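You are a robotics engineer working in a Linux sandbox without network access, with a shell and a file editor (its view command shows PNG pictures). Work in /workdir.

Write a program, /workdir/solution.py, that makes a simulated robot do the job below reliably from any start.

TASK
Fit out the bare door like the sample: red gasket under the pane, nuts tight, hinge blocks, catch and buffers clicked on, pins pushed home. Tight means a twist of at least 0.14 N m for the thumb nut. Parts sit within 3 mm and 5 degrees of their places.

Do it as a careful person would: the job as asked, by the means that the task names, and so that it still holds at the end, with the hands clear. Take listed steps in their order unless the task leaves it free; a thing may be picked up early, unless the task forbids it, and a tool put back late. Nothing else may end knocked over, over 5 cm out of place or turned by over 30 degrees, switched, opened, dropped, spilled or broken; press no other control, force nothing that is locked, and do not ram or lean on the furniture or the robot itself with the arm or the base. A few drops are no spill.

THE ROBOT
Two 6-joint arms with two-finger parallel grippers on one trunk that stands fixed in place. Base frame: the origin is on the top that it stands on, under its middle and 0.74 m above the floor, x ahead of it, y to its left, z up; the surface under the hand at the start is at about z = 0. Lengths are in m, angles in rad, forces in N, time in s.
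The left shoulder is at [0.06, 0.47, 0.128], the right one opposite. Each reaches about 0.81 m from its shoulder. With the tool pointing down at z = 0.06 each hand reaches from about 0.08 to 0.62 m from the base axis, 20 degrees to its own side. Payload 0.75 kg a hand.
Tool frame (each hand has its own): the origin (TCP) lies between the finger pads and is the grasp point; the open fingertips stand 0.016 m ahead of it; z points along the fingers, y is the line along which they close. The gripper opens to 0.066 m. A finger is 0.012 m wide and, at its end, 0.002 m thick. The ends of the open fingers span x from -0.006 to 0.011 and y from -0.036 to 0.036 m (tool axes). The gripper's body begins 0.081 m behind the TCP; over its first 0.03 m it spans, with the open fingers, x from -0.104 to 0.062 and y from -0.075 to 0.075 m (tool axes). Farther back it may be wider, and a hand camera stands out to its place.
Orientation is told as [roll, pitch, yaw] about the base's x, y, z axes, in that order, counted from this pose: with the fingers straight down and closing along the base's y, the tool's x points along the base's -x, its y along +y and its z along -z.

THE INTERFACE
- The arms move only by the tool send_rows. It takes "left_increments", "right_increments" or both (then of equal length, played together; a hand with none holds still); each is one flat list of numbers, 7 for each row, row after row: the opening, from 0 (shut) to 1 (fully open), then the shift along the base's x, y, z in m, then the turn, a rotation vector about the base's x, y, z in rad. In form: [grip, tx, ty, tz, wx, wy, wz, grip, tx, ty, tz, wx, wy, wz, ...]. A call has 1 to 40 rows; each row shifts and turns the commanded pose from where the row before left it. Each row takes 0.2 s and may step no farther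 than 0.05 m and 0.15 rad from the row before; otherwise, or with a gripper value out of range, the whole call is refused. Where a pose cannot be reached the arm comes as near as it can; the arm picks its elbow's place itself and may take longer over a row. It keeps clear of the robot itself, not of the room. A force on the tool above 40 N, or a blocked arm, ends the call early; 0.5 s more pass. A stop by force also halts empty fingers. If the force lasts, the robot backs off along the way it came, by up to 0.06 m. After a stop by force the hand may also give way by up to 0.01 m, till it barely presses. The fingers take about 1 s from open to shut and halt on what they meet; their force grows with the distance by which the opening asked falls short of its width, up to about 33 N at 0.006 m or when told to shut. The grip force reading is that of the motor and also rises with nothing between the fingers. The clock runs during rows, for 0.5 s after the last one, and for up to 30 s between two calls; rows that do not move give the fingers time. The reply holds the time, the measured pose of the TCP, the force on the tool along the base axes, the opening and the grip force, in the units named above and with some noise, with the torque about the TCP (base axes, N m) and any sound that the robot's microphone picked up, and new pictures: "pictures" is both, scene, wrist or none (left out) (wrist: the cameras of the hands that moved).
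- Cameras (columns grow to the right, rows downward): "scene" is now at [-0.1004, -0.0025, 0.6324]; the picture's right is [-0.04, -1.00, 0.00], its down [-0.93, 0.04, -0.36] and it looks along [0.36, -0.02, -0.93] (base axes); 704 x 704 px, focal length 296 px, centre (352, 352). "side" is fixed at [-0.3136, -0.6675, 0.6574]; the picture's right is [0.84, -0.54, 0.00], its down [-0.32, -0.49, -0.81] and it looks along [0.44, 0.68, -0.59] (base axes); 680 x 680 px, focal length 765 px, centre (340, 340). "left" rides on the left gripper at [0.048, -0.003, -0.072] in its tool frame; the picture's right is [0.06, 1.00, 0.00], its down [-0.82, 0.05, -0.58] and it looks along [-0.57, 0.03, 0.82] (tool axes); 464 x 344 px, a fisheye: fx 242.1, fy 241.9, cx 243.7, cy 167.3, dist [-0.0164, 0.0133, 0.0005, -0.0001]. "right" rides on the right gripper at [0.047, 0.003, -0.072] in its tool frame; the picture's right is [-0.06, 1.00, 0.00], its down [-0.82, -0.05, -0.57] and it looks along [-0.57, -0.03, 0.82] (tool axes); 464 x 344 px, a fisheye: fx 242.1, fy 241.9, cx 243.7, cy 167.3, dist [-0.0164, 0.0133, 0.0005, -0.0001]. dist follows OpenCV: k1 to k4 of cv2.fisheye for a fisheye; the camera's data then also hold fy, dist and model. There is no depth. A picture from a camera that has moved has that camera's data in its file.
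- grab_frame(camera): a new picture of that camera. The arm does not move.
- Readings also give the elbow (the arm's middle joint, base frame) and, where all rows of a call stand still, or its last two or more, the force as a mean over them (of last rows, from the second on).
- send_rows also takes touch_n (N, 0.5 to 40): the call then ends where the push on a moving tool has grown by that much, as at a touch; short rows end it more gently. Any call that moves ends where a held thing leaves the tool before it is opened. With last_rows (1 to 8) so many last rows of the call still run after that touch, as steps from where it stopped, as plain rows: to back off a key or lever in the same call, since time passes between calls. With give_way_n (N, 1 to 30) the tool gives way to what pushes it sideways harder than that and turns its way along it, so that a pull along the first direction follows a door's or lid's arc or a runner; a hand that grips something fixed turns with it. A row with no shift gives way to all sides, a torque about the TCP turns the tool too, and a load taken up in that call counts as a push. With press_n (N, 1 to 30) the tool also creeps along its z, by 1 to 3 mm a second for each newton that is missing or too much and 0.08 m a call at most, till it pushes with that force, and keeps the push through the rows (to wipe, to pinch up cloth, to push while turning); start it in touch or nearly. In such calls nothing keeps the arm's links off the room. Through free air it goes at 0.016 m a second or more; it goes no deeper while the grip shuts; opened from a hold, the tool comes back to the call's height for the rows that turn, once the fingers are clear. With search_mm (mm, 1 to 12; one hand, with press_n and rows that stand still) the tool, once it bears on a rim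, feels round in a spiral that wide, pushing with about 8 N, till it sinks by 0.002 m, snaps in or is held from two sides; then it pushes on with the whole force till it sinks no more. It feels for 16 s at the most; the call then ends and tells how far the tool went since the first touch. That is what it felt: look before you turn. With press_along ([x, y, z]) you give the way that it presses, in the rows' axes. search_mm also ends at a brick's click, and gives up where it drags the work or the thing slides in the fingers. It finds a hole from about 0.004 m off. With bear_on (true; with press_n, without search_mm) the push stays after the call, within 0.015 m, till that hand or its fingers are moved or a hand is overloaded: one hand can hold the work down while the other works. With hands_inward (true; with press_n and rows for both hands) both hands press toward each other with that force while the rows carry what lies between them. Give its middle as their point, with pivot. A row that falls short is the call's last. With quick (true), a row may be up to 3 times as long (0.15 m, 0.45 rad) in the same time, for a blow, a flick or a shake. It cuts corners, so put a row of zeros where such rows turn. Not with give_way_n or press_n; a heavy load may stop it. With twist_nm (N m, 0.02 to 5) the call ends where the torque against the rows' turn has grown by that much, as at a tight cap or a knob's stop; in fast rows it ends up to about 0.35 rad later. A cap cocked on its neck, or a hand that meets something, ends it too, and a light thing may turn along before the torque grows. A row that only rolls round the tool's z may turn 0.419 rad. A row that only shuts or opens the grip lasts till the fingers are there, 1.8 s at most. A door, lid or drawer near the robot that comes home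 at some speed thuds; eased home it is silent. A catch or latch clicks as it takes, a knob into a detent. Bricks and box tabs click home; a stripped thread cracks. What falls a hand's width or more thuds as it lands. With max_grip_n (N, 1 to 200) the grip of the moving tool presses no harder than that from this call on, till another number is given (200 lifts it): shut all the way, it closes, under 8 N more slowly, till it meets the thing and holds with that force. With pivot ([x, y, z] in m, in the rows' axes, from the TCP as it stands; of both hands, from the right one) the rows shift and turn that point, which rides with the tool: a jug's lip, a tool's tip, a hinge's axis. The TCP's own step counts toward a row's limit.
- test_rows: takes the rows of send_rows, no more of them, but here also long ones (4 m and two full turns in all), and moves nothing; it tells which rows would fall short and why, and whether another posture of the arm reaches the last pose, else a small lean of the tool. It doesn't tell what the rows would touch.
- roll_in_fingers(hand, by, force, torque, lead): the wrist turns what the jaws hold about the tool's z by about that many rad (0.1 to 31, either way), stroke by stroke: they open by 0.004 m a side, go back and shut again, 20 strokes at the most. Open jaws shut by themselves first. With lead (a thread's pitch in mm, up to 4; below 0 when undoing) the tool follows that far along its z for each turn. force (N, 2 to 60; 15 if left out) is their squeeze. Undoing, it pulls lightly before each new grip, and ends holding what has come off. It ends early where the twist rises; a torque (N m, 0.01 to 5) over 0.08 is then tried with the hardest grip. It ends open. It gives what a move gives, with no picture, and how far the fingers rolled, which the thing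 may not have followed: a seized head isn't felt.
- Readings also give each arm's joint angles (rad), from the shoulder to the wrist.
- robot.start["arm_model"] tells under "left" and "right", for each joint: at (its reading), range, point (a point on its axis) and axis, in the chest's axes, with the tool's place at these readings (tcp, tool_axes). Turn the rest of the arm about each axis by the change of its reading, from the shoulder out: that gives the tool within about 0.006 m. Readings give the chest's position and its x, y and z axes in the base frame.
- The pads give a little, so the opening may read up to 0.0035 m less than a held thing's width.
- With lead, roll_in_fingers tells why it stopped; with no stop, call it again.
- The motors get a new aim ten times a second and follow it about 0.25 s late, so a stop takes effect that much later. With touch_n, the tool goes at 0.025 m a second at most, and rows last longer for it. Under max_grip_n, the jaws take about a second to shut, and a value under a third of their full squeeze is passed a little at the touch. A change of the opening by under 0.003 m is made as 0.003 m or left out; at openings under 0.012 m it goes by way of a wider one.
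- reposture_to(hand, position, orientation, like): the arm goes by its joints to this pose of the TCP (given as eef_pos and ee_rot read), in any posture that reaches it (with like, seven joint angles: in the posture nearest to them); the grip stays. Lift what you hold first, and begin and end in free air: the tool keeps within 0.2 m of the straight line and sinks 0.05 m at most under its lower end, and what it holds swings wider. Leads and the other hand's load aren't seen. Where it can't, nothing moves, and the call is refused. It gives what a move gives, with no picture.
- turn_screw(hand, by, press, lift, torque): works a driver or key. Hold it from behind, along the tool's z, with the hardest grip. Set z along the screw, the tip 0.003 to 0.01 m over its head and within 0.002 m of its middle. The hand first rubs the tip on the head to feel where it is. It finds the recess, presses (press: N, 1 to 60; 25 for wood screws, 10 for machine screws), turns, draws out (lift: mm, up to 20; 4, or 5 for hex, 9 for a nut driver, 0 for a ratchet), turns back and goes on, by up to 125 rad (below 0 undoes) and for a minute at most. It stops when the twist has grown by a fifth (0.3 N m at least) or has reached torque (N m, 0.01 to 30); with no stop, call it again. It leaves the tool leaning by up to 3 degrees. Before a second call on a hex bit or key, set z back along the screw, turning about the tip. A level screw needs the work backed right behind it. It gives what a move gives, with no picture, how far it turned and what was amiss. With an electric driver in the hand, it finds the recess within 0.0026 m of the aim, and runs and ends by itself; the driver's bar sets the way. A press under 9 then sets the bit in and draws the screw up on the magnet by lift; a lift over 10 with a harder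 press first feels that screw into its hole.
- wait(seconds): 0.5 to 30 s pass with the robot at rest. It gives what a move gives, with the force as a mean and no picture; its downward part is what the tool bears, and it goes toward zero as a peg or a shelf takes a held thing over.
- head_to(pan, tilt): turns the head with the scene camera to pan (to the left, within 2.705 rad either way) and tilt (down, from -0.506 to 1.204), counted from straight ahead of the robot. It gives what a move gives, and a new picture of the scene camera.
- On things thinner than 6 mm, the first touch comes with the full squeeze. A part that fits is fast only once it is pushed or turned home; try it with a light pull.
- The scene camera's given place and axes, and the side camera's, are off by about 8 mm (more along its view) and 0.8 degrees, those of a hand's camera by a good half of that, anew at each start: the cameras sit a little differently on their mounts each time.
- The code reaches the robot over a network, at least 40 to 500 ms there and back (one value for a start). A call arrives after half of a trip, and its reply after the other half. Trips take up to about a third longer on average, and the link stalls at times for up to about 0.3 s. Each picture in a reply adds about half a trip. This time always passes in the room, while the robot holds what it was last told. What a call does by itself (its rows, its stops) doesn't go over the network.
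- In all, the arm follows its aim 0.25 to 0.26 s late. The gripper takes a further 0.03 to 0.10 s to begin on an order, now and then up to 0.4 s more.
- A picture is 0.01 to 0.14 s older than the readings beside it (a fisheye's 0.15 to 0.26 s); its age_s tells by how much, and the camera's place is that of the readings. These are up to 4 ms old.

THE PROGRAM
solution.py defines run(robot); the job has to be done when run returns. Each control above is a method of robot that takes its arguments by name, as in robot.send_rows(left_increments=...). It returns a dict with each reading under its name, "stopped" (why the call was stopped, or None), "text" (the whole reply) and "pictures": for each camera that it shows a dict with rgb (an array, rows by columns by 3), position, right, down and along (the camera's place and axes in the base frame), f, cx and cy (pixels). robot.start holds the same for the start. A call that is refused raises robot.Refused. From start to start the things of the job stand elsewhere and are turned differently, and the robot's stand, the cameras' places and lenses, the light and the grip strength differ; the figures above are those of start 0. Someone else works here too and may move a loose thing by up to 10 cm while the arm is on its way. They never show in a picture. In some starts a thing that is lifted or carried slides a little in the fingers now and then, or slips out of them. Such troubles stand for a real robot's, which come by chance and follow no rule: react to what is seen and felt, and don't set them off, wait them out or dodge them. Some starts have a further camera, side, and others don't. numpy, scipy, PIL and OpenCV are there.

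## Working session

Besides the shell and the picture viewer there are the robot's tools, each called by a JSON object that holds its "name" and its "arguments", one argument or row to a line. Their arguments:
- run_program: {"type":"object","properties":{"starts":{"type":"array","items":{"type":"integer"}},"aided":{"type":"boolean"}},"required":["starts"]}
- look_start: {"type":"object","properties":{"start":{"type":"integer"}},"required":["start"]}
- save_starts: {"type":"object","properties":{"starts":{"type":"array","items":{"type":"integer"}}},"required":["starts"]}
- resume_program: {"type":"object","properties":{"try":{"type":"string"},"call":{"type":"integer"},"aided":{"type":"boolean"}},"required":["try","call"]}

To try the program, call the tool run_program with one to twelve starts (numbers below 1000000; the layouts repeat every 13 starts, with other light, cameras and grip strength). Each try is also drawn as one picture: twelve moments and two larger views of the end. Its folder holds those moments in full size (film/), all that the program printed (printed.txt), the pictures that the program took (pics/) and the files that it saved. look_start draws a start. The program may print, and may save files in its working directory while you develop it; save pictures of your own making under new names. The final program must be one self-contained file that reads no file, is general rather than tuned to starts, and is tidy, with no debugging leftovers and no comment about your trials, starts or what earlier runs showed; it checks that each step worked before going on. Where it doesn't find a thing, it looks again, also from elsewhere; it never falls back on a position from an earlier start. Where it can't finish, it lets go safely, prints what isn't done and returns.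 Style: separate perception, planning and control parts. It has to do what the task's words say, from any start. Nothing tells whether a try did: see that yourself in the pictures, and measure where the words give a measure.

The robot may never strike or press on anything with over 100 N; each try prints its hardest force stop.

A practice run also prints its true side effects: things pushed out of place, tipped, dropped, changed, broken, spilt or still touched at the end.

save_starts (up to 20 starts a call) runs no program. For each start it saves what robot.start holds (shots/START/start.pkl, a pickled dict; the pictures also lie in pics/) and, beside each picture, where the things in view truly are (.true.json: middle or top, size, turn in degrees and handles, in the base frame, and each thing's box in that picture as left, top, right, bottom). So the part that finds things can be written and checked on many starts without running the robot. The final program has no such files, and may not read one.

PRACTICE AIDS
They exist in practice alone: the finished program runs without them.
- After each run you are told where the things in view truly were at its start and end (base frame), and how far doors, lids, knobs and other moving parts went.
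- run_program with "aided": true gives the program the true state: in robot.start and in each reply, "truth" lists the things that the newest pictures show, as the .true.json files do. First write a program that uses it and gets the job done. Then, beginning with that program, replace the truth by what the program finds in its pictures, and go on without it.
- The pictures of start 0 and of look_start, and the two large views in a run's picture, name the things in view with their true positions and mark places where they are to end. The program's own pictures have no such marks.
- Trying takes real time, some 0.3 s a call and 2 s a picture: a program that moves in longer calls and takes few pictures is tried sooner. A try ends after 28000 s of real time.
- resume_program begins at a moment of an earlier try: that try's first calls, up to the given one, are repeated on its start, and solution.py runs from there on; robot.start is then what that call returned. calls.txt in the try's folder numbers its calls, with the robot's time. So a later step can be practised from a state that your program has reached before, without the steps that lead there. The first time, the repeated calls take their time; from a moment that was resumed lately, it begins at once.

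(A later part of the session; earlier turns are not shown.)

```bash
cd /workdir; cat src/40_plan.py
```

```text
# ======================================================================================================
# Planning
# ======================================================================================================

@dataclass(frozen=True, eq=False)
class Seat:
    """Where a part belongs, in the door's frame."""
    kind: Kind
    place: tuple
    entry: float = 0.0          # how far short of its place the part first meets its guides
    yaws: tuple = (0, np.pi)    # the turns at which it may be brought in, the better ones first
    behind: float = 0.0         # how far behind the place the part's frame lies

    def pose(self, yaw=None):
        return flat(*self.place, self.yaws[0] if yaw is None else yaw) @ flat(-self.behind, 0)

    def __str__(self):
        return f"{self.kind.name} at ({1e3 * self.place[0]:.0f}, {1e3 * self.place[1]:.0f}) mm on the door"


ACROSS = (np.pi / 2, -np.pi / 2)
SLANTED = (np.pi / 4, -np.pi / 4, 3 * np.pi / 4, -3 * np.pi / 4)
ANY = tuple(np.radians(np.arange(0, 360, 30)))

SEATS = (Seat(GASKET, (0, 0, 0.002), 0.009), Seat(PANE, (0, 0, 0.006), 0.005),
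         *(Seat(BAR, (0, v, 0.012), 0.020) for v in (0.031, -0.031)),
         *(Seat(NUT, (u, v, 0.020), 0.012, ANY) for u in (0.036, -0.036) for v in (0.031, -0.031)),
         *(Seat(BLOCK, (u, 0.052, 0.002), 0.007) for u in (-0.098, 0.098)),
         Seat(CATCH, (0, -0.057, 0.002), 0.007),
         *(Seat(BUFFER, (u, v, 0.002), 0.009, yaws + SLANTED)
           for u in (0.104, -0.104) for v, yaws in ((0, (0, np.pi)), (-0.052, ACROSS))),
         *(Seat(PIN, (u, 0.052, 0.020), PIN_TIP - PIN_HEAD / 2, (yaw,)) for u, yaw in ((-0.08, np.pi), (0.08, 0))))

POSTS = np.array([seat.place[:2] for seat in SEATS if seat.kind in (NUT, BLOCK, CATCH, BUFFER)]
                 + [(u, v) for u in (-0.06, 0.06) for v in (-0.004, 0.004)])    # what stands up from the bare door

REACH = 0.565               # from the shoulder to the wrist, seen from above
WRIST = 0.2                 # from the wrist to the TCP
CARRY_Z = 0.085             # the TCP's height on its way
FINGERTIPS = np.array([0.003, 0, TIP])
PIN_GRIP = 0.015            # from the middle of a pin's head to that of the fingertips

# Points on the widest parts of the hand, in the tool frame: its rail, its bracket and its camera.
HULL = 1e-3 * np.array([[x, y, -81] for x in (-30, 16, 62) for y in (-75, -38, 0, 38, 75)]
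                       + [[x, y, z] for x, z in ((-104, -81), (-67, -81), (75, -60)) for y in (-20, 20)])
OPEN_TIPS = FINGERTIPS + [[0, -0.036, 0], [0, 0.036, 0]]


@dataclass(frozen=True)
class Grasp:
    """A way to hold a part: turned about the upright, and leaning about the line along which the fingers close."""
    kind: Kind
    turn: float = 0.0
    lean: float = 0.0
    skew: float = 0.0       # a further turn of the hand, which the part follows as the fingers shut
    along: float = 0.0      # how far from the part's middle it is held
    across: float = 0.0
    spare: float = 0.014    # how much wider than the part the fingers open

    @property
    def crosswise(self):
        """Whether the fingers hold other sides than those that stay free on the door."""
        return not self.kind.round and abs(np.sin(self.turn)) > 0.5

    @property
    def width(self):
        if self.kind in (GASKET, PIN):
            return GASKET_WALL if self.kind is GASKET else PIN_SHAFT
        return self.kind.size[0 if (self.kind is CATCH) != self.crosswise else 1]

    @property
    def opening(self):
        return min(self.width + self.spare + 0.016 * abs(self.skew), FULL_OPENING)

    @property
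    def final(self):
        """Whether the part can go to its seat in this grasp."""
        if self.kind in SHEETS:     # the fingers have to stay between the studs
            return abs(self.along) + 0.028 * abs(self.lean) < 0.016
        return not (self.crosswise or self.lean or (self.kind is PIN and self.turn))

    @property
    def tool(self):
        """The tool's pose in the part's frame. A pin is held by its shaft, its tip under the camera."""
        along, yaw = {PIN: (PIN_GRIP, np.pi), CATCH: (0, np.pi / 2)}.get(self.kind, (self.along, 0))
        pads = flat(along, self.across, self.kind.tips + 0.005 * abs(self.lean), yaw + self.turn + self.skew)
        return pads @ frame(turn=(0, self.lean, 0)) @ FINGERS_DOWN @ frame(-FINGERTIPS * [self.kind is not NUT, 1, 1])


def grasps_of(kind):
    turns = ANY if kind.round else (0, np.pi) + ACROSS * (kind in (BLOCK, CATCH))
    alongs = (0, 0.014, -0.014, 0.028, -0.028) + (0.042, -0.042) * (kind is BAR) if kind in SHEETS else (0,)
    walls = np.array([1, -1]) * (GASKET.size[1] - GASKET_WALL) / 2 if kind is GASKET else (0,)
    grasps = [Grasp(kind, turn, lean, 0, along, across)
              for turn, lean, along, across in product(turns, (0, 0.3, -0.3, 0.55, -0.55), alongs, walls)]
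    narrow = [grasp for grasp in grasps if kind is CATCH and grasp.crosswise and grasp.lean]
    return grasps + [replace(grasp, skew=skew) for grasp in narrow for skew in (0.4, -0.4)]


def hover(pose, height=CARRY_Z):
    """The pose drawn back along the fingers to a height."""
    return pose @ frame((0, 0, (height - pose[2, 3]) / pose[2, 2]))


def reaches(arm, pose):
    """Whether the pose lies within the arm's length and the turn of its wrist."""
    return (length(apply(pose, (0, 0, -WRIST))[:2] - arm.chain.shoulder[:2]) < REACH
            and abs(arm.joints_for(pose)[5]) < 2.85)


def stand_clearance(stand, pose):
    """How far the hand keeps from the sloping stand and the sample on it."""
    front, right, left = stand
    x, y, z = apply(pose, np.vstack([HULL, OPEN_TIPS])).T
    return np.max([(z - 0.075 - 1.19 * (x - front)) / 1.55, front - 0.02 - x, right - y, y - left], axis=0).min()


def mast_clearance(pose):
    """How far the hand keeps from the axis of the robot's mast."""
    return length(apply(pose, HULL)[:, :2]).min()


def awkwardness(arm, stand, pose):
    """The cost of a pose: near the stand, the mast or the arm's own foot, or with far to turn. Infinite if barred."""
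    room = stand_clearance(stand, pose)
    if room < 0.004 or not reaches(arm, pose):
        return np.inf
    shoulder = arm.chain.shoulder[:2]
    rooms = np.array([room, mast_clearance(pose) - 0.02, length(apply(pose, HULL)[:, :2] - shoulder).min() - 0.06,
                      length(apply(pose, FINGERTIPS)[:2] - shoulder) - FOOT.size[0] / 2])
    return 60 * np.maximum(0.025 - rooms, 0).sum() + 0.15 * abs(arm.joints_for(pose)[5] - arm.joints[5])


def juts_up(door, points):
    """Whether the door has its rim or one of its posts at these points."""
    posts = length(apply(inverse(door), points)[:, None, :2] - POSTS).min(1) < 0.007
    return posts | (on_door(door, points, 0.002) & ~on_door(door, points, -0.004))


def crowding(view, door, part, grasp):
    """The share of the ground under the open fingers that other things take up."""
    steps = np.linspace(0, 0.02, 9)
    spots = np.array([(x, sign * (grasp.opening / 2 - 0.003 + step), TIP)
                      for step in steps for x in (-0.007, -0.002, 0.003, 0.008, 0.013) for sign in (-1, 1)])
    spots = apply(part.pose @ replace(grasp, lean=0).tool, spots) * [1, 1, 0] + UP * (part.pose[2, 3] + 0.003)
    pixels = view.project(spots)
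    bare = (part.ground, "white" if part.ground == "green" else "mat")  # the pane mirrors the lamps
    free = np.max([view.sample(view.paint(name), pixels) for name in bare], axis=0)
    known = view.sample(view.without(part.kind, part.pose).clear, pixels) * view.shows(pixels)
    taken = np.maximum((1 - free) * known, juts_up(door, spots) * (part.ground != "green"))
    return np.average(taken, weights=np.repeat(np.linspace(3, 0.5, len(steps)), 10))


def plan_route(arm, stand, goal, opening, height=CARRY_Z):
    """Poses that lead over the things on the bench to above the goal; None if the arm cannot get down to it."""
    here = arm.pose
    lift = [arm.lifted(height)] if here[2, 3] < height - 0.01 else []
    open_spot = np.array([0.2, np.sign(arm.chain.shoulder[1]) * 0.22, 0.14])
    detour = [arm.lifted(0.12), arm.swung(here, open_spot), arm.swung(goal, open_spot), hover(goal, 0.12)]
    margin = [goal] + [frame((x, y, -0.01)) @ goal for x, y in 0.004 * np.array([(1, 1), (-1, 1), (-1, -1), (1, -1)])]
    if length((hover(goal) - hover(here))[:2, 3]) < 0.01 and length(gap(here, goal)[3:]) < 0.1:
        lift = []
    for route in (lift + [hover(goal, height)], detour + [hover(goal, height)]):
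        path = arm.path(route, 0.04, 0.3)
        if (min(stand_clearance(stand, arm.chain.pose(joints)) for joints in path[len(path) // 4:]) > 0
                and arm.can_follow(route + margin, opening)):
            return route
    return None


def best_of(arm, stand, options, opening, height=CARRY_Z):
    """The cheapest of (choice, tool pose, extra cost) that the arm gets to, and the route; None if there is none."""
    costs = [awkwardness(arm, stand, pose) + extra for _, pose, extra in options]
    for index in np.argsort(costs)[:40]:
        choice, pose, _ = options[index]
        route = np.isfinite(costs[index]) and plan_route(arm, stand, pose, opening(choice), height)
        if route:
            return choice, route
    return None


def plan_grasp(arm, stand, part, failed, view=None, height=CARRY_Z):
    """A grasp, unlike the tool poses that have failed, and the route to it."""
    def cost(grasp):
        crowd = crowding(view, arm.calibration.door, part, grasp) if view else 0
        tried = sum(length((pose - part.pose @ grasp.tool)[:3, 3]) < 0.007 for pose in failed)
        return ((8 if part.ground == "green" else 3) * (not grasp.final) + 4 * abs(grasp.lean) + abs(grasp.skew)
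                + 40 * abs(grasp.along) + 15 * crowd + 2 * tried)

    grasps = [replace(grasp, spare=0.009) if part.astray else grasp for grasp in grasps_of(part.kind)]
    options = [(grasp, part.pose @ grasp.tool, cost(grasp)) for grasp in grasps]
    return best_of(arm, stand, options, lambda grasp: grasp.opening, height)


def plan_seating(arm, stand, door, seat, held):
    """The turn at which a part that lies so in the hand is brought to its seat, and the route there."""
    short = flat(-0.014 * (seat.kind is PIN and seat.entry > 0), 0)     # the hand goes only as far as the block
    options = [(yaw, door @ seat.pose(yaw) @ short @ inverse(held), 1.5 * (seat.kind is BUFFER and yaw in SLANTED))
               for yaw in seat.yaws]
    return best_of(arm, stand, options, lambda _: Grasp(seat.kind).opening)


def plan_stroke(arm, stand):
    """The least and the greatest roll of the wrist at which the hand, where it is, keeps clear of things."""
    def free(roll):
        poses = [arm.pose @ flat(0, 0, 0, angle) for angle in np.linspace(0, roll - arm.roll, 12)]
        return min(stand_clearance(stand, pose) for pose in poses) > 0.004 and arm.can_roll(roll - arm.roll)

    return [next((roll for roll in np.linspace(end, arm.roll, 5)[:-1] if free(roll)), arm.roll) for end in (-2.85, 2.85)]


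def plan_passing(giver, taker, stand, door):
    """A seat between the glazing bars where one hand can lay its part for another, and the route there."""
    def option(u, yaw, swing):
        seat = Seat(kind, (u, v, GROUNDS["green"]), 0, (yaw + swing,), PIN_GRIP * (kind is PIN))
        spans = [length(apply(door, seat.place)[:2] - arm.chain.shoulder[:2]) for arm in (giver, taker)]
        wrong_way = kind is PIN and not all(reaches(taker, door @ seat.pose(yaw + swing + off) @ Grasp(PIN).tool)
                                            for off in (-0.25, 0, 0.25))
        cost = 100 * max(*spans, 0.545) + 10 * abs(u) + 3 * abs(swing) + 20 * wrong_way
        return seat, door @ seat.pose() @ inverse(giver.held), cost

    kind, shares = giver.grasp.kind, np.linspace(-1, 1, 5)
    leeway, v, slant = {BAR: (0, -0.004, 0), CATCH: (0.03, 0, 0.3), PIN: (0.028, 0, 0.5)}.get(kind, (0.04, 0, 0.3))
    yaws = (0, np.pi) if kind in (BAR, CATCH, PIN) else ACROSS
    options = [option(*way) for way in product(np.unique(leeway * shares), yaws, np.unique(slant * shares))]
    return best_of(giver, stand, options, lambda _: Grasp(kind).opening)


def plan_view(arm, stand, place):
    """The route to a pose from which the hand's camera overlooks a place on the bench."""
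    offset = place[:2] - arm.chain.shoulder[:2]
    spot = arm.chain.shoulder[:2] + unit(offset) * np.clip(length(offset), 0.2, 0.5)
    poses = [hand_pose(*unit(spot) * max(length(spot), 0.15), 0.16, yaw) for yaw in ANY]
    options = [(pose, pose, 60 * max(apply(inverse(pose), place)[0], 0)) for pose in poses]     # it sees little behind
    plan = best_of(arm, stand, options, lambda _: FULL_OPENING, 0.16)
    return plan and plan[1]


def plan_pin_view(arm, stand, door, seat):
    """The route to a pose from which a pin's tip is seen to stand out beyond the door's rim."""
    options = []
    for yaw in seat.yaws[0] + np.array([np.pi / 2, 0, -np.pi / 2]):
        camera = np.array([np.sign(seat.place[0]) * 0.055, seat.place[1] - 0.02 * np.sin(yaw), 0.075])
        pose = door @ hand_pose(*camera, yaw) @ frame((-0.048, 0, 0))
        options.append((pose, pose, 0))
    return best_of(arm, stand, options, lambda _: FULL_OPENING)


def plan_hold(arm, stand, door, seat):
    """A pose at which the shut fingers press on the far hinge block, clear of the hand at a pin; and the route."""
    end = -np.sign(seat.place[0])
    top = apply(door, (end * 0.098, seat.place[1], FLOOR_Z + BLOCK.size[2]))
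    pusher = door @ seat.pose() @ flat(-0.06, 0) @ Grasp(PIN).tool
    taken = np.vstack([apply(raised(pusher, rise), HULL) for rise in (0, 0.025, 0.05)])
    options = []
    for swing, lean, yaw in product((-0.5, 0, 0.5, 1, 1.5), (0.5, 0.68), ANY):
        away = door[:3, :3] @ (end * np.cos(swing), -np.sin(swing), 0)
        spot = top + 0.0045 * away      # the leaning fingers skid a little under load
        pose = frame(spot, lean * np.cross(UP, away)) @ hand_pose(0, 0, 0, yaw) @ frame(-FINGERTIPS)
        hull = apply(pose, HULL)
        apart, bend = length(hull[:, None] - taken).min(), arm.joints_for(pose)[4]  # a straight wrist steers badly
        wants = np.maximum([0.05 - apart, 0.045 - hull[:, 2].min(), 0.3 - bend], 0)
        options.append((pose, pose, wants @ (150, 200, 8) + 0.6 * abs(swing)))
    return best_of(arm, stand, options, lambda _: 0, 0.11)
```

```bash
cd /workdir; cat src/50_control.py src/60_skills.py
```

```text
# ======================================================================================================
# Control: the arms
# ======================================================================================================

class Arm:
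    """Brings one hand to true poses: it takes up the joints' play and corrects by the readings."""

    PLAY = 1e-3 * np.array([4.2, 11.7, 7.5, 1.5, 1.5, 5.4])
    SAG = 1e-3 * np.array([0, -14, -12, 0, 0, 0])
    FINE = [1, 3, 4, 5]     # the joints that make small moves well; the others move in jerks
    STILL = np.zeros(6)

    def __init__(self, rig, side):
        self.rig, self.side, self.calibration = rig, side, rig.calibration
        self.chain = rig.calibration.chains[side]
        self.joints, self.slack, self.lag, self.opening = None, np.zeros(6), np.zeros(6), FULL_OPENING
        self.grasp = self.held = None   # how it holds a part, and that part's pose in the tool frame
        self.overhang = 0.0             # how much farther the fingertips reach than they seem to
        self.axis = -UP                 # the tool's z as commanded; only turns about it leave the other joints still
        self.mirror = np.sign(self.chain.axes[5] @ self.chain.tool[:3, 2])
        self.read(rig.robot.start)

    def read(self, reply):
        near = np.array(reply[self.side + "_joint angles"])[Chain.MOVING]
        joints = self.chain.solve(read_pose(reply, self.side), near)
        if self.joints is not None and np.abs(joints - self.joints).max() > 0.002:
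            self.calibration.travelled(self.side, joints - self.joints)
        self.joints, self.width = joints, reply[self.side + "_grip_width"]
        self.force = np.array(reply[self.side + "_contact_force"])
        self.torque = np.array(reply[self.side + "_ft_torque"])

    @property
    def pose(self):
        return self.calibration.tool(self.side, self.joints)

    @property
    def roll(self):
        """The last joint's angle, counted the way in which a nut is tightened."""
        return self.mirror * self.joints[5]

    def heading(self, place):
        offset = place - self.chain.shoulder
        return np.arctan2(offset[1], offset[0])

    def swung(self, pose, place):
        """The pose taken to another place without a roll of the wrist."""
        return frame(place, turn_matrix(UP * wrap(self.heading(place) - self.heading(pose[:3, 3]))) @ pose[:3, :3])

    def joints_for(self, goal):
        heading = self.heading(goal[:3, 3])
        near = [self.mirror * heading, 0.2, 1.5, 0, 1.4, self.mirror * wrap(heading - yaw_of(goal @ FINGERS_DOWN))]
        return self.calibration.joints_for(self.side, goal, np.array(near))

    def between(self, first, last, step, turn_step=0.12):
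        """Joint readings, without the first, along a line that bends only to go round the shoulder or the mast."""
        poses = [self.chain.pose(joints) for joints in (first, last)]
        x, y, z = np.transpose([pose[:3, 3] - self.chain.shoulder for pose in poses])
        radii, headings, change = np.hypot(x, y), np.arctan2(y, x), last - first
        turn = abs(change[0] - change[5]) + abs(change[3]) + abs(change[1] + change[2] + change[4])
        count = int(np.ceil(max(length(gap(*poses)[:3]) / step, turn / min(turn_step, 8 * step), 1)))
        rooms, across = np.array([mast_clearance(pose) for pose in poses]), length(gap(*poses)[:2])
        path = []
        for share in np.arange(1, count) / count:
            shares, sweep = np.array([1 - share, share]), np.ptp(headings) / np.pi
            chord = np.sinc(sweep) / np.sum(shares * np.sinc(shares * sweep) / radii)
            radius, heading = np.clip(chord, min(*radii, 0.22), max(radii)), shares @ headings
            place = self.chain.shoulder + [radius * np.cos(heading), radius * np.sin(heading), shares @ z]
            joints = first + share * change
            pose = frame(place, self.chain.pose(joints)[:3, :3])
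            room = min(0.05, *(rooms + 0.3 * across * shares[::-1])) - 0.003
            for _ in range(8):
                pose[:2, 3] += unit(place[:2]) * max(room - mast_clearance(pose), 0)
            path.append(self.chain.solve(pose, joints))
        return path + [last]

    def path(self, goals, step, turn_step=0.12):
        path = [self.joints]
        for goal in goals:
            path += self.between(path[-1], self.joints_for(goal), step, turn_step)
        return path[1:]

    def rows_along(self, path):
        """The rows that lead the joints along the path, and the slack that each leaves in them."""
        joints, slack = self.joints, self.slack
        pose, rows, slacks = self.chain.pose(joints + slack + self.SAG), [], []
        for target in path:
            slack = np.clip(slack + self.PLAY * (target - joints) / 4e-4, -self.PLAY, self.PLAY)
            joints, command = target, self.chain.pose(target + slack + self.SAG)
            twist = gap(pose, command)
            pieces = int(max(length(twist[:3]) / 0.049, length(twist[3:]) / 0.148)) + 1
            rows += [twist / pieces] * pieces
            slacks += [slack] * pieces
            pose = command
        return rows, slacks

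    def increments(self, rows, opening):
        share = np.clip(opening / FULL_OPENING, 0, 1)
        return {self.side + "_increments": [float(value) for row in rows for value in (share, *row)]}

    def can_play(self, rows, opening):
        """Whether the arm gets through these rows without meeting its limits or the robot."""
        try:
            return "fall short" not in self.rig.robot.test_rows(**self.increments(rows, opening))["text"]
        except self.rig.robot.Refused:
            return False

    def can_follow(self, goals, opening):
        for step in (0.04, 0.06, 0.1, 0.2):
            path = self.path(goals, step, 8 * step)
            if len(path) <= 40:
                break
        poses = [self.chain.pose(joints) for joints in [self.joints] + path]
        return self.can_play([gap(a, b) for a, b in zip(poses, poses[1:])], opening)

    def can_move(self, goal):
        """Whether the arm gets to a nearby goal, with the play of its joints taken up."""
        return self.can_play(self.rows_along(self.path([goal], 0.015))[0], self.opening)

    def lifted(self, height):
        """The hand's pose at no less than a height: drawn back along its fingers, or as there is room."""
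        here = self.pose
        if here[2, 3] >= height:
            return here
        if length(here[:2, 2]) < 0.1 and mast_clearance(here) > 0.09:
            return hover(here, height)
        above = raised(here, height - here[2, 3])
        asides = [0.04 * np.r_[unit(here[:2, 3] - post), 0] for post in (0, self.chain.shoulder[:2])]
        poses = [hover(here, height), above] + [frame(aside) @ above for aside in asides]
        return next((pose for pose in poses if self.can_move(pose)), poses[0])

    def rising(self, height=CARRY_Z):
        """The way up to a height. It begins straight up, and the shorter so the more the hand leans."""
        here = self.pose
        return [raised(here, 0.015 if length(here[:2, 2]) < 0.1 else 0.004), self.lifted(height)]

    def leave_mast(self):
        """Take the lifted hand to where it has room to turn."""
        here = self.pose
        away = frame((*0.05 * unit(here[:2, 3]), 0)) @ here
        if here[2, 3] > 0.06 and mast_clearance(here) < 0.09 and self.can_move(away):
            self.move(away, step=0.015)

    def can_roll(self, angle):
        return self.can_play(self.roll_rows(angle, 0.4), self.opening)

    def send(self, rows, **options):
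        reply = self.rig.call("send_rows", **self.increments(rows, self.opening), **options)
        if not reply["stopped"]:
            for row in rows:
                self.axis = turn_matrix(row[3:]) @ self.axis
        elif "twist_nm" not in options:
            self.axis = self.chain.pose(self.joints + self.SAG)[:3, 2]
        return reply

    def follow(self, path, still=0, pictures=None):
        path = np.clip(path, *self.chain.limits)
        rows, slacks = self.rows_along(path)
        rows = rows + [self.STILL] * still
        for first in range(0, len(rows), 40):
            last = first + 40 >= len(rows)
            reply = self.send(rows[first:first + 40], **({"pictures": pictures} if pictures and last else {}))
            self.slack = slacks[:first + 40][-1]
            if reply["stopped"]:
                raise Trouble(f"the {self.side} hand was stopped: {reply['stopped']}")
        self.lag = path[-1] - self.joints
        if length(gap(self.chain.pose(self.joints), self.chain.pose(path[-1]))[:3]) > 0.03:
            raise Trouble(f"the {self.side} hand falls short")
        return reply

    def move(self, *goals, step=0.035, **options):
        return self.follow(self.path(goals, step), **options)

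    def miss(self, goal, point=(0, 0, TIP)):
        """How far a point of the tool is from where the goal has it, and the turn that is missing."""
        return np.r_[apply(goal, point) - apply(self.pose, point), gap(self.pose, goal)[3:]]

    def fine_turns(self, shift, yaw, point):
        """The turns of the fine joints that shift a point of the tool and turn it about the upright; the lean caused."""
        pose, jacobian = self.chain.walk(self.joints)
        rates = np.vstack([jacobian[:3] + np.cross(jacobian[3:].T, pose[:3, :3] @ point).T, jacobian[5]])
        change = np.zeros(6)
        change[self.FINE] = np.linalg.solve(rates[:, self.FINE], np.r_[shift, yaw])
        return change, jacobian[3:5] @ change

    def aim(self, goal, point, back):
        """Stand off the goal by a small shift, so that the fine joints alone can bring the point there."""
        for _ in range(3):
            off = self.joints_for(goal) + self.fine_turns(back, 0, point)[0]
            self.follow(self.between(self.joints, off, 0.01), still=1)
            miss = self.miss(goal, point)
            lean = miss[3:5] - self.fine_turns(miss[:3], miss[5], point)[1]
            if length(lean) < 0.012 and length(miss[:3] + back) < 0.6 * length(back):
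                return

    def steer(self, point, *goals):
        """Bring a point of the tool through nearby goals with the fine joints alone."""
        path = [self.joints]
        for goal in goals:
            miss = self.miss(goal, point)
            joints = self.joints + self.fine_turns(miss[:3], miss[5], point)[0]
            count = int(np.abs(joints - path[-1])[[1, 4]].max() / 0.009) + 1
            path += list(np.linspace(path[-1], joints, count + 1)[1:])
        return self.follow(path[1:], still=1)

    def descend(self, point, goal):
        """Lower a point of the tool to the goal in short steps. False if it is held up well above it."""
        height, owed = -self.miss(goal, point)[2], 0.0
        for _ in range(7):
            aim = height - 0.006 if height > 0.009 else 0.0
            self.steer(point, raised(goal, aim))
            height = -self.miss(goal, point)[2]
            owed += height - aim
            note('    descend %.1f' % (height * 1e3), 'F', self.force)  #DEV
            held_up = height > aim and self.force[2] > (5 if owed > 0.01 else 12)
            if -0.0015 < height < 0.001 or held_up or owed > 0.02:
                break
        return height < 0.004

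    def sink(self, point, goal):
        """Lower a point of the tool in gentle dips till it is below the goal. False if it is held up on the way."""
        radius = length(self.pose[:2, 3] - self.chain.shoulder[:2])
        dip = np.clip(0.0035 * (radius / 0.35) ** 2, 0.003, 0.007)
        heights, excess = [-self.miss(goal, point)[2]], 0.0
        while heights[-1] > 0:
            self.steer(point, raised(goal, heights[-1] - dip))
            heights.append(-self.miss(goal, point)[2])
            share = (heights[-2] - heights[-1]) / dip
            excess = excess + self.lag * np.eye(6)[1] if share < 0.7 else 0.0
            note('    dip %.1f: %.2f' % (dip * 1e3, share), self.miss(goal, point)[:3] * -1e3, 'F', self.force)  #DEV
            if (share < 0.35 and len(heights) > 2) or self.force[2] > 20:
                break
        self.slack = self.slack + excess
        return heights[-1] <= 0

    def ease_off(self):
        """Take back what the hand presses with after sink."""
        self.follow([self.joints])

    def touch(self, goal):
        """Set the shut fingers down on what lies at the goal."""
        self.aim(goal, FINGERTIPS, 0.005 * UP)
        return not self.sink(FINGERTIPS, raised(goal, -0.005))

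    def roll_rows(self, angle, step):
        count = int(abs(angle) / step) + 1
        return [np.r_[0, 0, 0, self.axis * angle / count]] * count

    def roll_to(self, roll, step=0.41, still=0, **options):
        """Turn the last joint alone."""
        angle = roll - self.roll
        self.slack = np.r_[self.slack[:5], self.mirror * np.sign(angle) * self.PLAY[5]]
        return self.send(self.roll_rows(angle, step) + [self.STILL] * still, **options)

    def find_axis(self, roll):
        """Roll by about half a turn in free air, and learn the commanded axis from how the wrist sways."""
        joints, angle = self.joints, roll - self.roll
        self.roll_to(roll, still=1)
        across = np.linalg.svd(self.axis[None])[2][1:].T
        rates = np.linalg.inv(self.chain.walk(joints)[1])[3:5, 3:]
        sway = rates @ np.cross(self.axis, ((turn_matrix(self.axis * angle) - np.eye(3)) @ across).T).T
        error = across @ np.linalg.solve(sway, (self.joints - joints)[3:5])
        note('  axis error', error * 1e3, 'sway', (self.joints - joints) * 1e3)  #DEV
        self.axis = unit(self.axis + turn_matrix(self.axis * angle) @ error)

    def press(self, force, along=-UP, rows=8, aside=STILL, **options):
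        """Creep along a direction until the hand pushes with this force, and make a small twist aside meanwhile."""
        rows = [aside / 2] * 2 + [self.STILL] * (rows - 2)
        return self.send(rows, press_n=force, press_along=[float(x) for x in along], **options)

    def grip(self, opening):
        self.opening = opening
        return self.send([self.STILL])

    def view(self, reply=None):
        """What the hand's camera shows, in a reply or now."""
        reply = reply or self.rig.robot.grab_frame(camera=self.side)
        view = View(reply["pictures"][self.side])
        view.pose = self.calibration.camera(self.side, self.joints)
        view.clear = finger_cover(view, self.calibration.mount(self.side), self.width)
        return view.without(FOOT, self.chain.foot)

    def look(self, *goals, **options):
        return self.view(self.move(*goals, still=2, pictures="wrist", **options))

    @property
    def parking(self):
        side = np.sign(self.chain.shoulder[1])
        return hand_pose(0.30, 0.62 * side, 0.2, 0.5 * side)

    def park(self):
        """Lift the hand and take it out of the way of the other hand and of the head's camera."""
        here, side = self.pose, np.sign(self.chain.shoulder[1])
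        if length(gap(here, self.parking)[:3]) > 0.05:
            beside = [self.swung(here, np.array([0.2, 0.24 * side, 0.18]))] if here[1, 3] * side < 0.2 else []
            self.move(self.lifted(0.11), *beside, self.parking, step=0.045)


class Rig:
    """The robot, with all that is known of where its hands and the door are."""

    def __init__(self, robot):
        self.robot = robot
        self.calibration = Calibration(robot.start)
        self.arms = [Arm(self, side) for side in ("right", "left")]
        self.sounds, self.done = [], []

    def other(self, arm):
        return self.arms[1 - self.arms.index(arm)]

    def heard(self, sound):
        return any(sound in str(sounds) for sounds in self.sounds)

    def call(self, control, **arguments):
        try:
            reply = getattr(self.robot, control)(**arguments)
        except self.robot.Refused as refusal:
            raise Trouble(f"a move was refused: {refusal}") from refusal
        for arm in self.arms:
            arm.read(reply)
        if reply.get("heard"):
            self.sounds.append(reply["heard"])
        return reply


# ======================================================================================================
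# Control: looking about
# ======================================================================================================

class Lookout:
    """Takes the cameras to where they see the door and the parts."""

    # Places (ahead, to the arm's side, up) and turns from which a hand learns where it truly is.
    TOUR = ((0, 0.05, 0.10, -1.4), (-0.02, 0.03, 0.11, -2.8), (0, 0.07, 0.08, 1.3), (0.03, 0.09, 0.07, 0),
            (-0.02, 0.04, 0.07, -0.7))
    # Places on each side of the bench over which a lost part is looked for.
    SWEEP = ((0.06, 0.1), (0.02, 0.26), (0.18, 0.22), (0.32, 0.2), (0.26, 0.38))

    def __init__(self, rig):
        self.rig, self.calibration = rig, rig.calibration
        for arm in rig.arms:
            arm.park()
        picture = self.scene()
        self.door_from_scene(View(picture))
        for arm in rig.arms:
            self.tour(arm)
        self.bench = Bench(picture, self.calibration.door, [arm.chain.foot for arm in rig.arms])

    def scene(self):
        return self.rig.robot.grab_frame(camera="scene")["pictures"]["scene"]

    def door_from_scene(self, view):
        door, score = search_door(view, (0.2, 0), (0.2, 0.25), np.radians(np.arange(-180, 0, 3)))
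        note('scene door', score, door[:2, 3] * 1e3, np.degrees(yaw_of(door)))  #DEV
        self.calibration.assume(self.calibration.DOOR, door, 0.01, 0.06)

    def over_door(self, arm, ahead, aside, height, yaw):
        side, shoulder = np.sign(arm.chain.shoulder[1]), arm.chain.shoulder[:2]
        offset = self.calibration.door[:2, 3] + [ahead, side * aside] - shoulder
        return hand_pose(*(shoulder + unit(offset) * min(length(offset), 0.53)), height, side * yaw)

    def tour(self, arm):
        view = arm.look(self.over_door(arm, 0, 0.04, 0.15, 0))
        self.calibration.learn_fingers(view, arm.side, arm.width)
        view.pose = self.calibration.camera(arm.side, arm.joints)
        if not self.search_door(arm, view):
            self.find_door(arm)
        for place in self.TOUR:
            goal = self.over_door(arm, *place)
            if arm.can_follow([goal], arm.opening):
                self.see_door(arm, arm.look(goal), (16, 8, 4, 3))
        self.feel_floor(arm)
        arm.park()

    def feel_floor(self, arm):
        """Touch the door's floor, to learn how far the fingertips truly reach."""
        def goal():
            spot = min(apply(self.calibration.door, [(u, 0.02, FLOOR_Z) for u in (-0.08, 0.08)]),
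                       key=lambda place: length(place - arm.chain.shoulder))
            return hand_pose(*spot, arm.heading(spot)) @ frame(-FINGERTIPS)

        arm.opening = 0.04
        if arm.can_follow([hover(goal()), goal()], 0) and self.see_door(arm, arm.look(hover(goal()), raised(goal(), 0.03))):
            arm.grip(0)
            if arm.touch(raised(goal(), 0.002)):
                arm.overhang = -arm.miss(goal())[2]
            note('OVERHANG', arm.side, '%.1f' % (arm.overhang * 1e3))  #DEV
            arm.move(raised(goal(), 0.025), step=0.01)

    def see_door(self, arm, view, reaches=(8, 4, 3)):
        """Sharpen the door's pose from a hand's picture. False if the door is not where it was."""
        before = inverse(self.calibration.door) @ arm.pose  #DEV
        open_view = view.without(arm.grasp.kind, arm.pose @ arm.held) if arm.grasp else view
        fit = self.calibration.learn_door(open_view, arm.side, arm.joints, reaches)
        note('  door', 'ok' if fit else 'REJECTED', fs(self.calibration.last), gap(before, inverse(self.calibration.door) @ arm.pose) * 1e3)  #DEV
        view.pose = self.calibration.camera(arm.side, arm.joints)
        return fit is not None

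    def look_at_door(self, arm, *goals, **options):
        """Move, and take a picture by which the door, that may have been pushed a little, is placed anew."""
        view = arm.look(*goals, **options)
        self.calibration.doubt(self.calibration.DOOR, 0.002, 0.015)
        if self.see_door(arm, view, (16, 8, 4, 3)):
            return view
        self.calibration.doubt(self.calibration.DOOR, 0.01, 0.06)
        if self.search_door(arm, view):
            return view
        self.find_door(arm)
        view = arm.look(hover(goals[-1], 0.11), goals[-1])
        self.see_door(arm, view)
        return view

    def search_door(self, arm, view):
        door = self.calibration.door
        seen, score = search_door(view, door[:2, 3], (0.06, 0.06), yaw_of(door) + np.radians(np.arange(-16, 17, 2)))
        note('  search door %.2f' % score, gap(door, seen) * 1e3)  #DEV
        if score < 0.15:
            return False
        self.calibration.learn_roughly(arm.side, arm.joints, seen)
        view.pose = self.calibration.camera(arm.side, arm.joints)
        return self.see_door(arm, view, (16, 8, 4, 3))

    def find_door(self, arm):
        """Look for the door anew from above; if need be, with the head's camera first."""
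        self.rig.other(arm).park()
        for attempt, yaw in enumerate((0, -0.8, 0.5)):
            if attempt:
                arm.park()
                self.door_from_scene(View(self.scene()))
            self.calibration.doubt(self.calibration.DOOR, 0.02, 0.12)
            if self.search_door(arm, arm.look(arm.lifted(0.1), self.over_door(arm, 0, 0.04, 0.15, yaw))):
                return
        raise Trouble("the door is not to be found")

    def survey(self):
        for arm in self.rig.arms:
            arm.park()
        self.bench.update(self.scene(), self.calibration.door)

    def locate(self, arm, view, part):
        """The part where a hand's picture truly shows it near its supposed pose, or None."""
        kind, calibration = part.kind, self.calibration
        if kind in SHEETS:
            part = with_true_tilt(view, part)
            if not part:
                return None
        calibration.assume(calibration.PART, part.pose, 0.004, 1e-4 if kind.round else 0.1)
        lie = inverse(calibration.place(calibration.PART)) @ part.pose
        fit = calibration.learn_part(view, arm.side, arm.joints, part, lie)
        pose = calibration.place(calibration.PART) @ lie
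        note('  locate', kind.name, part.ground + ' PROPPED' * part.propped, fs(fit), gap(part.pose, pose) * 1e3)  #DEV
        view.pose = calibration.camera(arm.side, arm.joints)
        return replace(part, pose=pose) if fit and fit.share > (0.4 if kind is CATCH else 0.5) else None

    def perched(self, kind, near):
        """How parts of a kind would stand that had fallen onto their pegs or studs near a place."""
        poses = [raised(self.calibration.door @ seat.pose(), seat.entry / 2) for seat in SEATS
                 if seat.kind is kind and kind not in (*SHEETS, PIN)]
        return [Part(kind, pose, "steel", propped=True) for pose in poses if length((pose[:3, 3] - near)[:2]) < 0.02]

    def spot(self, arm, view, kind, near):
        """The loose part of a kind that a hand's picture shows closest to a place, or None."""
        door = self.calibration.door
        grounds = ("mat", "steel", "green") if on_door(door, near, 0.1) else ("mat",)
        parts = spot_parts(view, kind, near[:2], (0.12, 0.12), grounds)
        if kind in SHEETS:
            parts += spot_leaning(view, kind, near[:2], (0.12, 0.12), door)
        parts.sort(key=lambda part: (part.propped, length((part.pose[:3, 3] - near)[:2])))
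        for part in self.perched(kind, near) + parts:
            place = part.pose[:3, 3]
            seated = any(seat.kind.paint == kind.paint and length((apply(door, seat.place) - place)[:2]) < 0.018
                         for seat in self.rig.done)
            if not seated and on_door(door, place) == (part.ground in ("steel", "green")):
                part = self.locate(arm, view, part)
                if part:
                    return part
        return None

    def recognise(self, arm, view, part):
        """The part as a hand's picture shows it, where it is thought to lie or near by; or None."""
        if part.propped or part.ground == "green":
            return self.locate(arm, view, part) or self.spot(arm, view, part.kind, part.pose[:3, 3])
        return self.spot(arm, view, part.kind, part.pose[:3, 3]) or self.locate(arm, view, part)

    def look_for(self, arm, kind, place):
        """Look down on a place from higher up. Gives the picture and the part in it, or None for either."""
        arm.opening = FULL_OPENING
        route = plan_view(arm, self.bench.stand, place)
        view = route and arm.look(*route)
        return view, view and self.spot(arm, view, kind, place)

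    def search(self, kind):
        """Go over the door and the bench with the hands' cameras until a loose part of a kind shows."""
        door = self.calibration.door
        ends = sorted(apply(door, [(u, 0, 0) for u in (-0.07, 0.07)]), key=lambda place: place[1])
        for arm, end in zip(self.rig.arms, ends):
            self.rig.other(arm).park()
            side = np.sign(arm.chain.shoulder[1])
            for place in [end] + [np.array([x, side * y, 0]) for x, y in self.SWEEP]:
                part = self.look_for(arm, kind, place)[1]
                if part:
                    return part
        raise Trouble(f"no loose {kind.name} is to be found")
```

```bash
cd /workdir; sed -n 1,330p src/65_fitter.py
```

```text
# ======================================================================================================
# Control: handling the parts
# ======================================================================================================

class Lost(Trouble):
    """A part is not where it should be. If it has strayed, `part` tells about where to look for it."""

    def __init__(self, message, part=None):
        super().__init__(message)
        self.part = part


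class Handler:
    """Picks parts up, watches them in the hand and sets them down."""

    # Offsets, along and across, at which a part is tried on its guides, one after the other.
    TRIALS = [(0, 0)] * 3 + [(radius * np.cos(angle), radius * np.sin(angle))
                             for radius, count in ((0.0011, 6), (0.002, 7))
                             for angle in 2 * np.pi * 0.43 * np.arange(count)]
    DEPTH = 0.0035      # a part that gets so far below the top of its guides has gone in

    def __init__(self, rig, lookout):
        self.rig, self.lookout, self.calibration = rig, lookout, rig.calibration
        self.stand = lookout.bench.stand
        self.failed = []        # tool poses at which no part came into the hand
        self.origin = None      # the held part as it lay on level ground

    def close_in(self, arm, part):
        """Bring the open hand over a part, following it if it is moved. Gives the part and the grasp."""
        kind = part.kind
        for attempt in range(4):
            arm.opening, place = FULL_OPENING, part.pose[:3, 3]
            plan = plan_grasp(arm, self.stand, part, self.failed, height=0.11)
            view = arm.look(*plan[1]) if plan else None
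            part = view and self.lookout.recognise(arm, view, part)
            if not part:
                view, part = self.lookout.look_for(arm, kind, place)
            if not part:
                raise Lost(f"the {kind.name} is not where it was seen")
            plan = plan_grasp(arm, self.stand, part, self.failed, view)
            if not plan:
                raise Trouble(f"the {kind.name} is out of the {arm.side} hand's reach")
            grasp, route = plan
            note('  grasp turn %.0f lean %.1f at %.0f %.0f crowd %.2f' % (np.degrees(grasp.turn), grasp.lean, grasp.along * 1e3, grasp.across * 1e3, crowding(view, self.calibration.door, part, grasp)), len(route))  #DEV
            arm.opening, goal = grasp.opening, part.pose @ grasp.tool
            self.failed.append(goal)
            above = hover(goal, goal[2, 3] + max(kind.size[2] - kind.tips + 0.012, 0.025))
            found = self.lookout.locate(arm, arm.look(*route, above), part)
            if found or (attempt and part.astray):      # on the door, the hand's shadow may hide it
                return found or part, grasp
        raise Lost(f"the {kind.name} cannot be made out")

    def take(self, arm, part):
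        self.rig.other(arm).park()
        self.rig.robot.tag = 'take ' + part.kind.name; note('TAKE', arm.side, part.kind.name, part.pose[:3, 3] * 1e3)  #DEV
        part, grasp = self.close_in(arm, part)
        kind, goal = part.kind, raised(part.pose @ grasp.tool, arm.overhang)
        arm.aim(goal, FINGERTIPS, (0.018 if part.astray else 0.005) * UP)
        if not (arm.descend(FINGERTIPS, goal) and self.pinch(arm, grasp)):
            raise Lost(f"the fingers do not get round the {kind.name}", part)
        note('  gripped w %.1f' % (arm.width * 1e3), 'miss', arm.miss(goal) * 1e3, 'F', arm.force)  #DEV
        planned = inverse(replace(grasp, skew=0).tool)
        arm.held = nudged(planned, gap(planned, inverse(arm.pose) @ part.pose) * [1, 0, 1, 0, 1, 0])
        if kind.round:
            arm.held = arm.held @ flat(0, 0, 0, grasp.turn)
        if not self.origin or not (part.astray or (kind in SHEETS and not grasp.final)):
            self.origin = replace(part, pose=arm.pose @ arm.held)
        arm.grasp = grasp
        self.lookout.bench.forget(part)
        view = arm.look(*arm.rising(), step=0.02)
        self.check_hold(arm, view, doubt=10 if part.astray else 4)
        self.failed.pop()

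    @staticmethod
    def pinch(arm, grasp):
        """Shut the fingers; again and a little higher if they catch something under a flat part as well."""
        for _ in range(3):
            arm.grip(0)
            note('  pinch w %.1f' % (arm.width * 1e3))  #DEV
            if grasp.kind not in SHEETS or arm.width < grasp.width + 0.001:
                return True
            arm.grip(grasp.opening)
            arm.steer(FINGERTIPS, raised(arm.pose, 0.002))
        return False

    def check_hold(self, arm, view, doubt=1):
        """See that the part is still in the hand, and how it lies there."""
        def fit(slide, tilt, reaches):
            along_pads = np.abs(arm.held[:3, :3].T)
            spread = np.r_[along_pads @ [slide, 0.0002 * doubt, slide],
                           along_pads @ [tilt if kind is GASKET else 0.005, 0.005 if kind is NUT else tilt, 0.005 * doubt]]
            return fit_pose(view, kind, lying, spread, reaches)

        kind, lying = arm.grasp.kind, arm.pose @ arm.held
        still, slid = fit(0.00025 * doubt, 0.005 * doubt, (4, 3, 2)), fit(0.004, 0.15, (14, 7, 4, 2))
        note('  held', *('| %s %s' % (' '.join(fs(f).split(' ', 4)[:4]), f.values * 1e3 if f else '') for f in (still, slid)), 'w %.1f' % (arm.width * 1e3))  #DEV
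        if arm.width < min(0.6 * arm.grasp.width, arm.grasp.width - 0.004):
            arm.grasp = None
            ground = "steel" if on_door(self.calibration.door, lying[:3, 3]) else "mat"
            below = flat(*lying[:2, 3], 0, yaw_of(lying)) @ kind.lying_on(ground)
            raise Lost(f"the {kind.name} has left the hand", Part(kind, below, ground))
        margin = 0.08
        if on_door(self.calibration.door, lying[:3, 3], 0.03):  # shadows there mislead, and it is as pale as the catch
            margin = np.inf if kind is CATCH else 0.3
        if slid and slid.share > 0.8 and (not still or still.surprise > 25 or slid.share > still.share + margin):
            note('  SLID')  #DEV
            arm.held = arm.held @ nudged(np.eye(4), slid.values)
        elif still and still.share > 0.8:
            arm.held = arm.held @ nudged(np.eye(4), still.values)

    def goal(self, arm, pose):
        """The tool's pose that has the held part at a pose in the door's frame."""
        return self.calibration.door @ pose @ inverse(arm.held)

    def short_of(self, arm, pose):
        """The held part's place in the frame of its seat."""
        return (inverse(self.calibration.door @ pose) @ arm.pose @ arm.held)[:3, 3]

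    def present(self, arm, seat, short):
        """Bring the part to a shift short of its seat, looking at the door and at the part. Gives the seat's pose."""
        self.rig.robot.tag = 'place ' + seat.kind.name; note('PLACE', arm.side, seat)  #DEV
        for _ in range(3):
            plan = plan_seating(arm, self.stand, self.calibration.door, seat, arm.held)
            if not plan:
                raise Trouble(f"the {arm.side} hand cannot get there")
            pose = seat.pose(plan[0])
            near = pose @ frame(short)
            if self.glance(arm, *plan[1][:-1], hover(self.goal(arm, near))) and self.glance(arm, self.goal(arm, near)):
                return pose
            self.lookout.find_door(arm)
        raise Trouble("the door cannot be made out")

    def glance(self, arm, *goals):
        view = arm.look(*goals, step=0.03 if len(goals) > 1 else 0.015)
        seen = self.lookout.see_door(arm, view)
        self.check_hold(arm, view)
        return seen

    def enter(self, arm, seat, pose):
        """Lower the part onto its guides, trying beside the spot until it goes in."""
        depth, stops = min(0.45 * seat.entry, self.DEPTH), []
        for number, trial in enumerate(self.TRIALS):
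            if number % 5 == 1:
                self.calibration.doubt(self.calibration.DOOR, 0.001, 0.01)
                self.glance(arm, self.goal(arm, raised(pose, seat.entry + 0.01)))
            if number == 2 and seat.kind not in (GASKET, PANE):
                self.feel_guides(arm, seat, pose, max(stops))
            foot, rim = arm.held[:3, 3], self.goal(arm, pose @ frame((*trial, seat.entry)))
            if number < 3 or number % 5 == 1:
                arm.aim(rim, foot, 0.003 * UP)
            else:
                arm.steer(foot, raised(rim, 0.003))
            entered = arm.sink(foot, raised(rim, -depth))
            note('  enter', np.array(trial) * 1e3, 'at', self.short_of(arm, pose) * 1e3, 'tilt', arm.miss(rim)[3:] * 1e3, 'F', arm.force)  #DEV
            if entered:
                return
            stops.append(self.short_of(arm, pose)[2])
        raise Trouble("it does not go in")

    def feel_guides(self, arm, seat, pose, stop):
        """Learn how far from the camera the part truly hangs, by the height at which the top of its guides stops it.

        If it has only stuck lower than that so far, it is first set down well beside the spot."""
        foot = arm.held[:3, 3]
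        arm.move(raised(arm.pose, 0.012), step=0.006)
        if stop < seat.entry - 0.0015:
            top = self.goal(arm, frame((0, -0.0045 * np.sign(seat.place[1] + 1e-6), seat.entry)) @ pose)
            arm.aim(top, foot, 0.008 * UP)
            stop = seat.entry if arm.sink(foot, raised(top, -0.005)) else max(stop, self.short_of(arm, pose)[2])
            arm.move(raised(arm.pose, 0.012), step=0.006)
        sight = foot - self.calibration.mount(arm.side)[:3, 3]
        note('  FELT error %.1f' % ((stop + 0.0005 - seat.entry) * 1e3))  #DEV
        arm.held = frame(sight / sight[2] * (stop + 0.0005 - seat.entry)) @ arm.held

    def lower(self, arm, pose):
        """Lower the part until it rests."""
        for _ in range(8):
            height = self.short_of(arm, pose)[2]
            arm.move(self.goal(arm, raised(pose, max(height - 0.007, -0.002))), step=0.003)
            note('  lower', self.short_of(arm, pose) * 1e3, 'F', arm.force)  #DEV
            now = self.short_of(arm, pose)[2]
            if now < 0 or arm.force[2] > 18 or (height - now < 0.001 and (height < 0.004 or arm.force[2] > 8)):
                break
        if arm.force[2] > 18:
            arm.press(5)

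    @staticmethod
    def release(arm, spare=0.008):
        opening, arm.grasp = arm.grasp.width + spare, None
        arm.grip(opening)

    def look_over(self, arm, seat):
        """Bring the empty hand to above a seat, and look down at the door."""
        here, door = arm.pose, self.calibration.door
        route = [raised(here, 0.02)] * int(here[2, 3] < 0.07) + [arm.lifted(0.09)]
        if length(apply(door, seat.place)[:2] - here[:2, 3]) > 0.06:
            plan = plan_seating(arm, self.stand, door, seat, inverse(Grasp(seat.kind).tool))
            if not plan:
                raise Trouble(f"the {arm.side} hand cannot get there")
            arm.move(*plan[1])
            route = [arm.lifted(0.09)]
        return self.lookout.look_at_door(arm, *route, step=0.012)

    def pass_on(self, arm, taker):
        """Lay the part on the pane for the taker. Gives it as it lies there."""
        kind, plan = arm.grasp.kind, plan_passing(arm, taker, self.stand, self.calibration.door)
        if not plan:
            self.failed.append(self.origin.pose @ arm.grasp.tool)
            raise Trouble(f"the {arm.side} hand cannot lay it on the pane")
        self.lower(arm, self.present(arm, plan[0], (0, 0, 0.026)))
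        lying = arm.pose @ arm.held
        self.release(arm, 0.01)
        arm.move(*arm.rising(), step=0.012)
        return Part(kind, flat(*lying[:2, 3], 0, yaw_of(lying)) @ kind.lying_on("green"), "green")

    def put_back(self, arm):
        """Lay the part down where it was taken from. Gives it as it lies there."""
        goal = self.origin.pose @ inverse(arm.held)
        route = plan_route(arm, self.stand, goal, arm.opening)
        if route:
            arm.move(*route, hover(goal, goal[2, 3] + 0.015))
            arm.aim(goal, FINGERTIPS, 0.005 * UP)
        else:
            goal = raised(arm.pose, -(arm.pose @ arm.held)[2, 3])
            arm.move(raised(goal, 0.035), step=0.01)
        arm.sink(FINGERTIPS, raised(goal, 0.001))
        self.release(arm)
        arm.move(*arm.rising(), step=0.012)
        return self.origin


# ======================================================================================================
# Control: fitting the parts
#
# Each way of fitting has two steps: put, which leaves the held part on its seat, and finish, which makes
# it fast and checks it, and may be repeated.
# ======================================================================================================

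class Laying(Handler):
    """The gasket, the pane and the glazing bars."""

    def put(self, arm, seat):
        pose = self.present(arm, seat, (0, 0, max(seat.entry + 0.007, STUD_Z + 0.006 - seat.place[2])))
        self.calibration.window_open = False
        self.enter(arm, seat, pose)
        self.lower(arm, pose)
        along, _, height = self.short_of(arm, pose)
        if height > (0.008 if abs(along) < 0.0016 else 0.0012):     # it may have slid off onto a guide
            raise Trouble("it does not go down")
        self.release(arm)

    @staticmethod
    def beds(kind, twist):
        """Whether a part that is seen this far off its seat lies flat between its guides."""
        play = 0.0027 if kind is BAR else 0.0017
        higher_end = twist[2] + abs(twist[4]) * kind.size[0] / 2
        return higher_end < 0.0022 and np.all(np.abs(twist) < [play, play, 0.0045, 0.08, 0.07, 0.05])

    def finish(self, arm, seat):
        view = self.look_over(arm, seat)
        for again in (False, True):
            if again:
                view = self.lookout.look_at_door(arm, self.lookout.over_door(arm, 0, 0.03, 0.1, -0.7))
            pose = self.calibration.door @ seat.pose()
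            fit = fit_pose(view, seat.kind, pose, [0.002, 0.002, 0.002, 0.03, 0.03, 0.03], (8, 4, 2))
            note('  SEATED', fs(fit), fit.values * 1e3 if fit else '')  #DEV
            if fit and fit.share > 0.55 and fit.gaps <= 1 and self.beds(seat.kind, fit.values):
                return
        pose = pose @ nudged(np.eye(4), fit.values if fit else np.zeros(6))
        raise Lost("it does not lie in its place", Part(seat.kind, pose, "steel", propped=True))


class Clicking(Handler):
    """The hinge blocks, the catch and the buffers."""

    def snaps(self, arm, forces):
        """Press down, harder each time, until a snap is heard."""
        for force in forces:
            if self.rig.heard("snap"):
                break
            arm.press(force)
            note('  press', force, 'z %.1f' % (1e3 * arm.pose[2, 3]), 'F', arm.force)  #DEV
        arm.press(1)
        return self.rig.heard("snap")

    def put(self, arm, seat):
        pose = self.present(arm, seat, (0, 0, 0.018))
        self.rig.sounds.clear()
        self.enter(arm, seat, pose)
        self.snaps(arm, (15, 21))
        note('  relaxed', self.short_of(arm, pose) * 1e3, 'F', arm.force)  #DEV
        self.release(arm, 0.007)

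    def finish(self, arm, seat):
        """If it has not snapped on yet, press it from above with shut fingers."""
        self.look_over(arm, seat)
        if not self.rig.heard("snap"):
            top = apply(self.calibration.door @ seat.pose(), (0, 0, seat.kind.size[2] + arm.overhang))
            goal = hand_pose(*top, yaw_of(arm.pose @ FINGERS_DOWN)) @ frame(-FINGERTIPS)
            arm.opening = 0
            arm.move(raised(goal, 0.015), step=0.012)
            snapped = arm.touch(raised(goal, 0.002)) and self.snaps(arm, (21, 27, 33))
            note('  pressed from above', snapped, arm.miss(goal) * 1e3)  #DEV
            arm.move(*arm.rising(), step=0.015)
            if not snapped:
                raise Lost("it does not snap on", Part(seat.kind, self.calibration.door @ seat.pose(), "steel"))


class Screwing(Handler):
    """The thumb nuts. Twists are counted beyond the drag of the wrist and of the thread."""

    TIGHT, AMPLE = 0.14, 0.2    # N m; weak fingers slip before the twist is ample, and then try several times
    TURNS = 6                   # about as many lie between the thread's start and the glazing bar
    OPENING, DEPTH, MOST_LIFT = 0.034, 0.0054, 0.005

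    def __init__(self, rig, lookout):
        super().__init__(rig, lookout)
        self.stroke = None      # the least and the greatest roll of the wrist
        self.turned, self.drags, self.twists, self.stiff = 0.0, [0.07], [], False
        self.lift = 0.0         # how much higher the fingers are held since they have met the glazing bar

    def put(self, arm, seat):
        self.present(arm, seat, (0, 0, 0.02))
        self.stroke = first, last = plan_stroke(arm, self.stand)
        note('  stroke %.2f %.2f' % (first, last))  #DEV
        if last - first < 1.5:
            raise Trouble("there is no room to turn it")
        arm.roll_to(min(first + 2.6, last), still=1)
```

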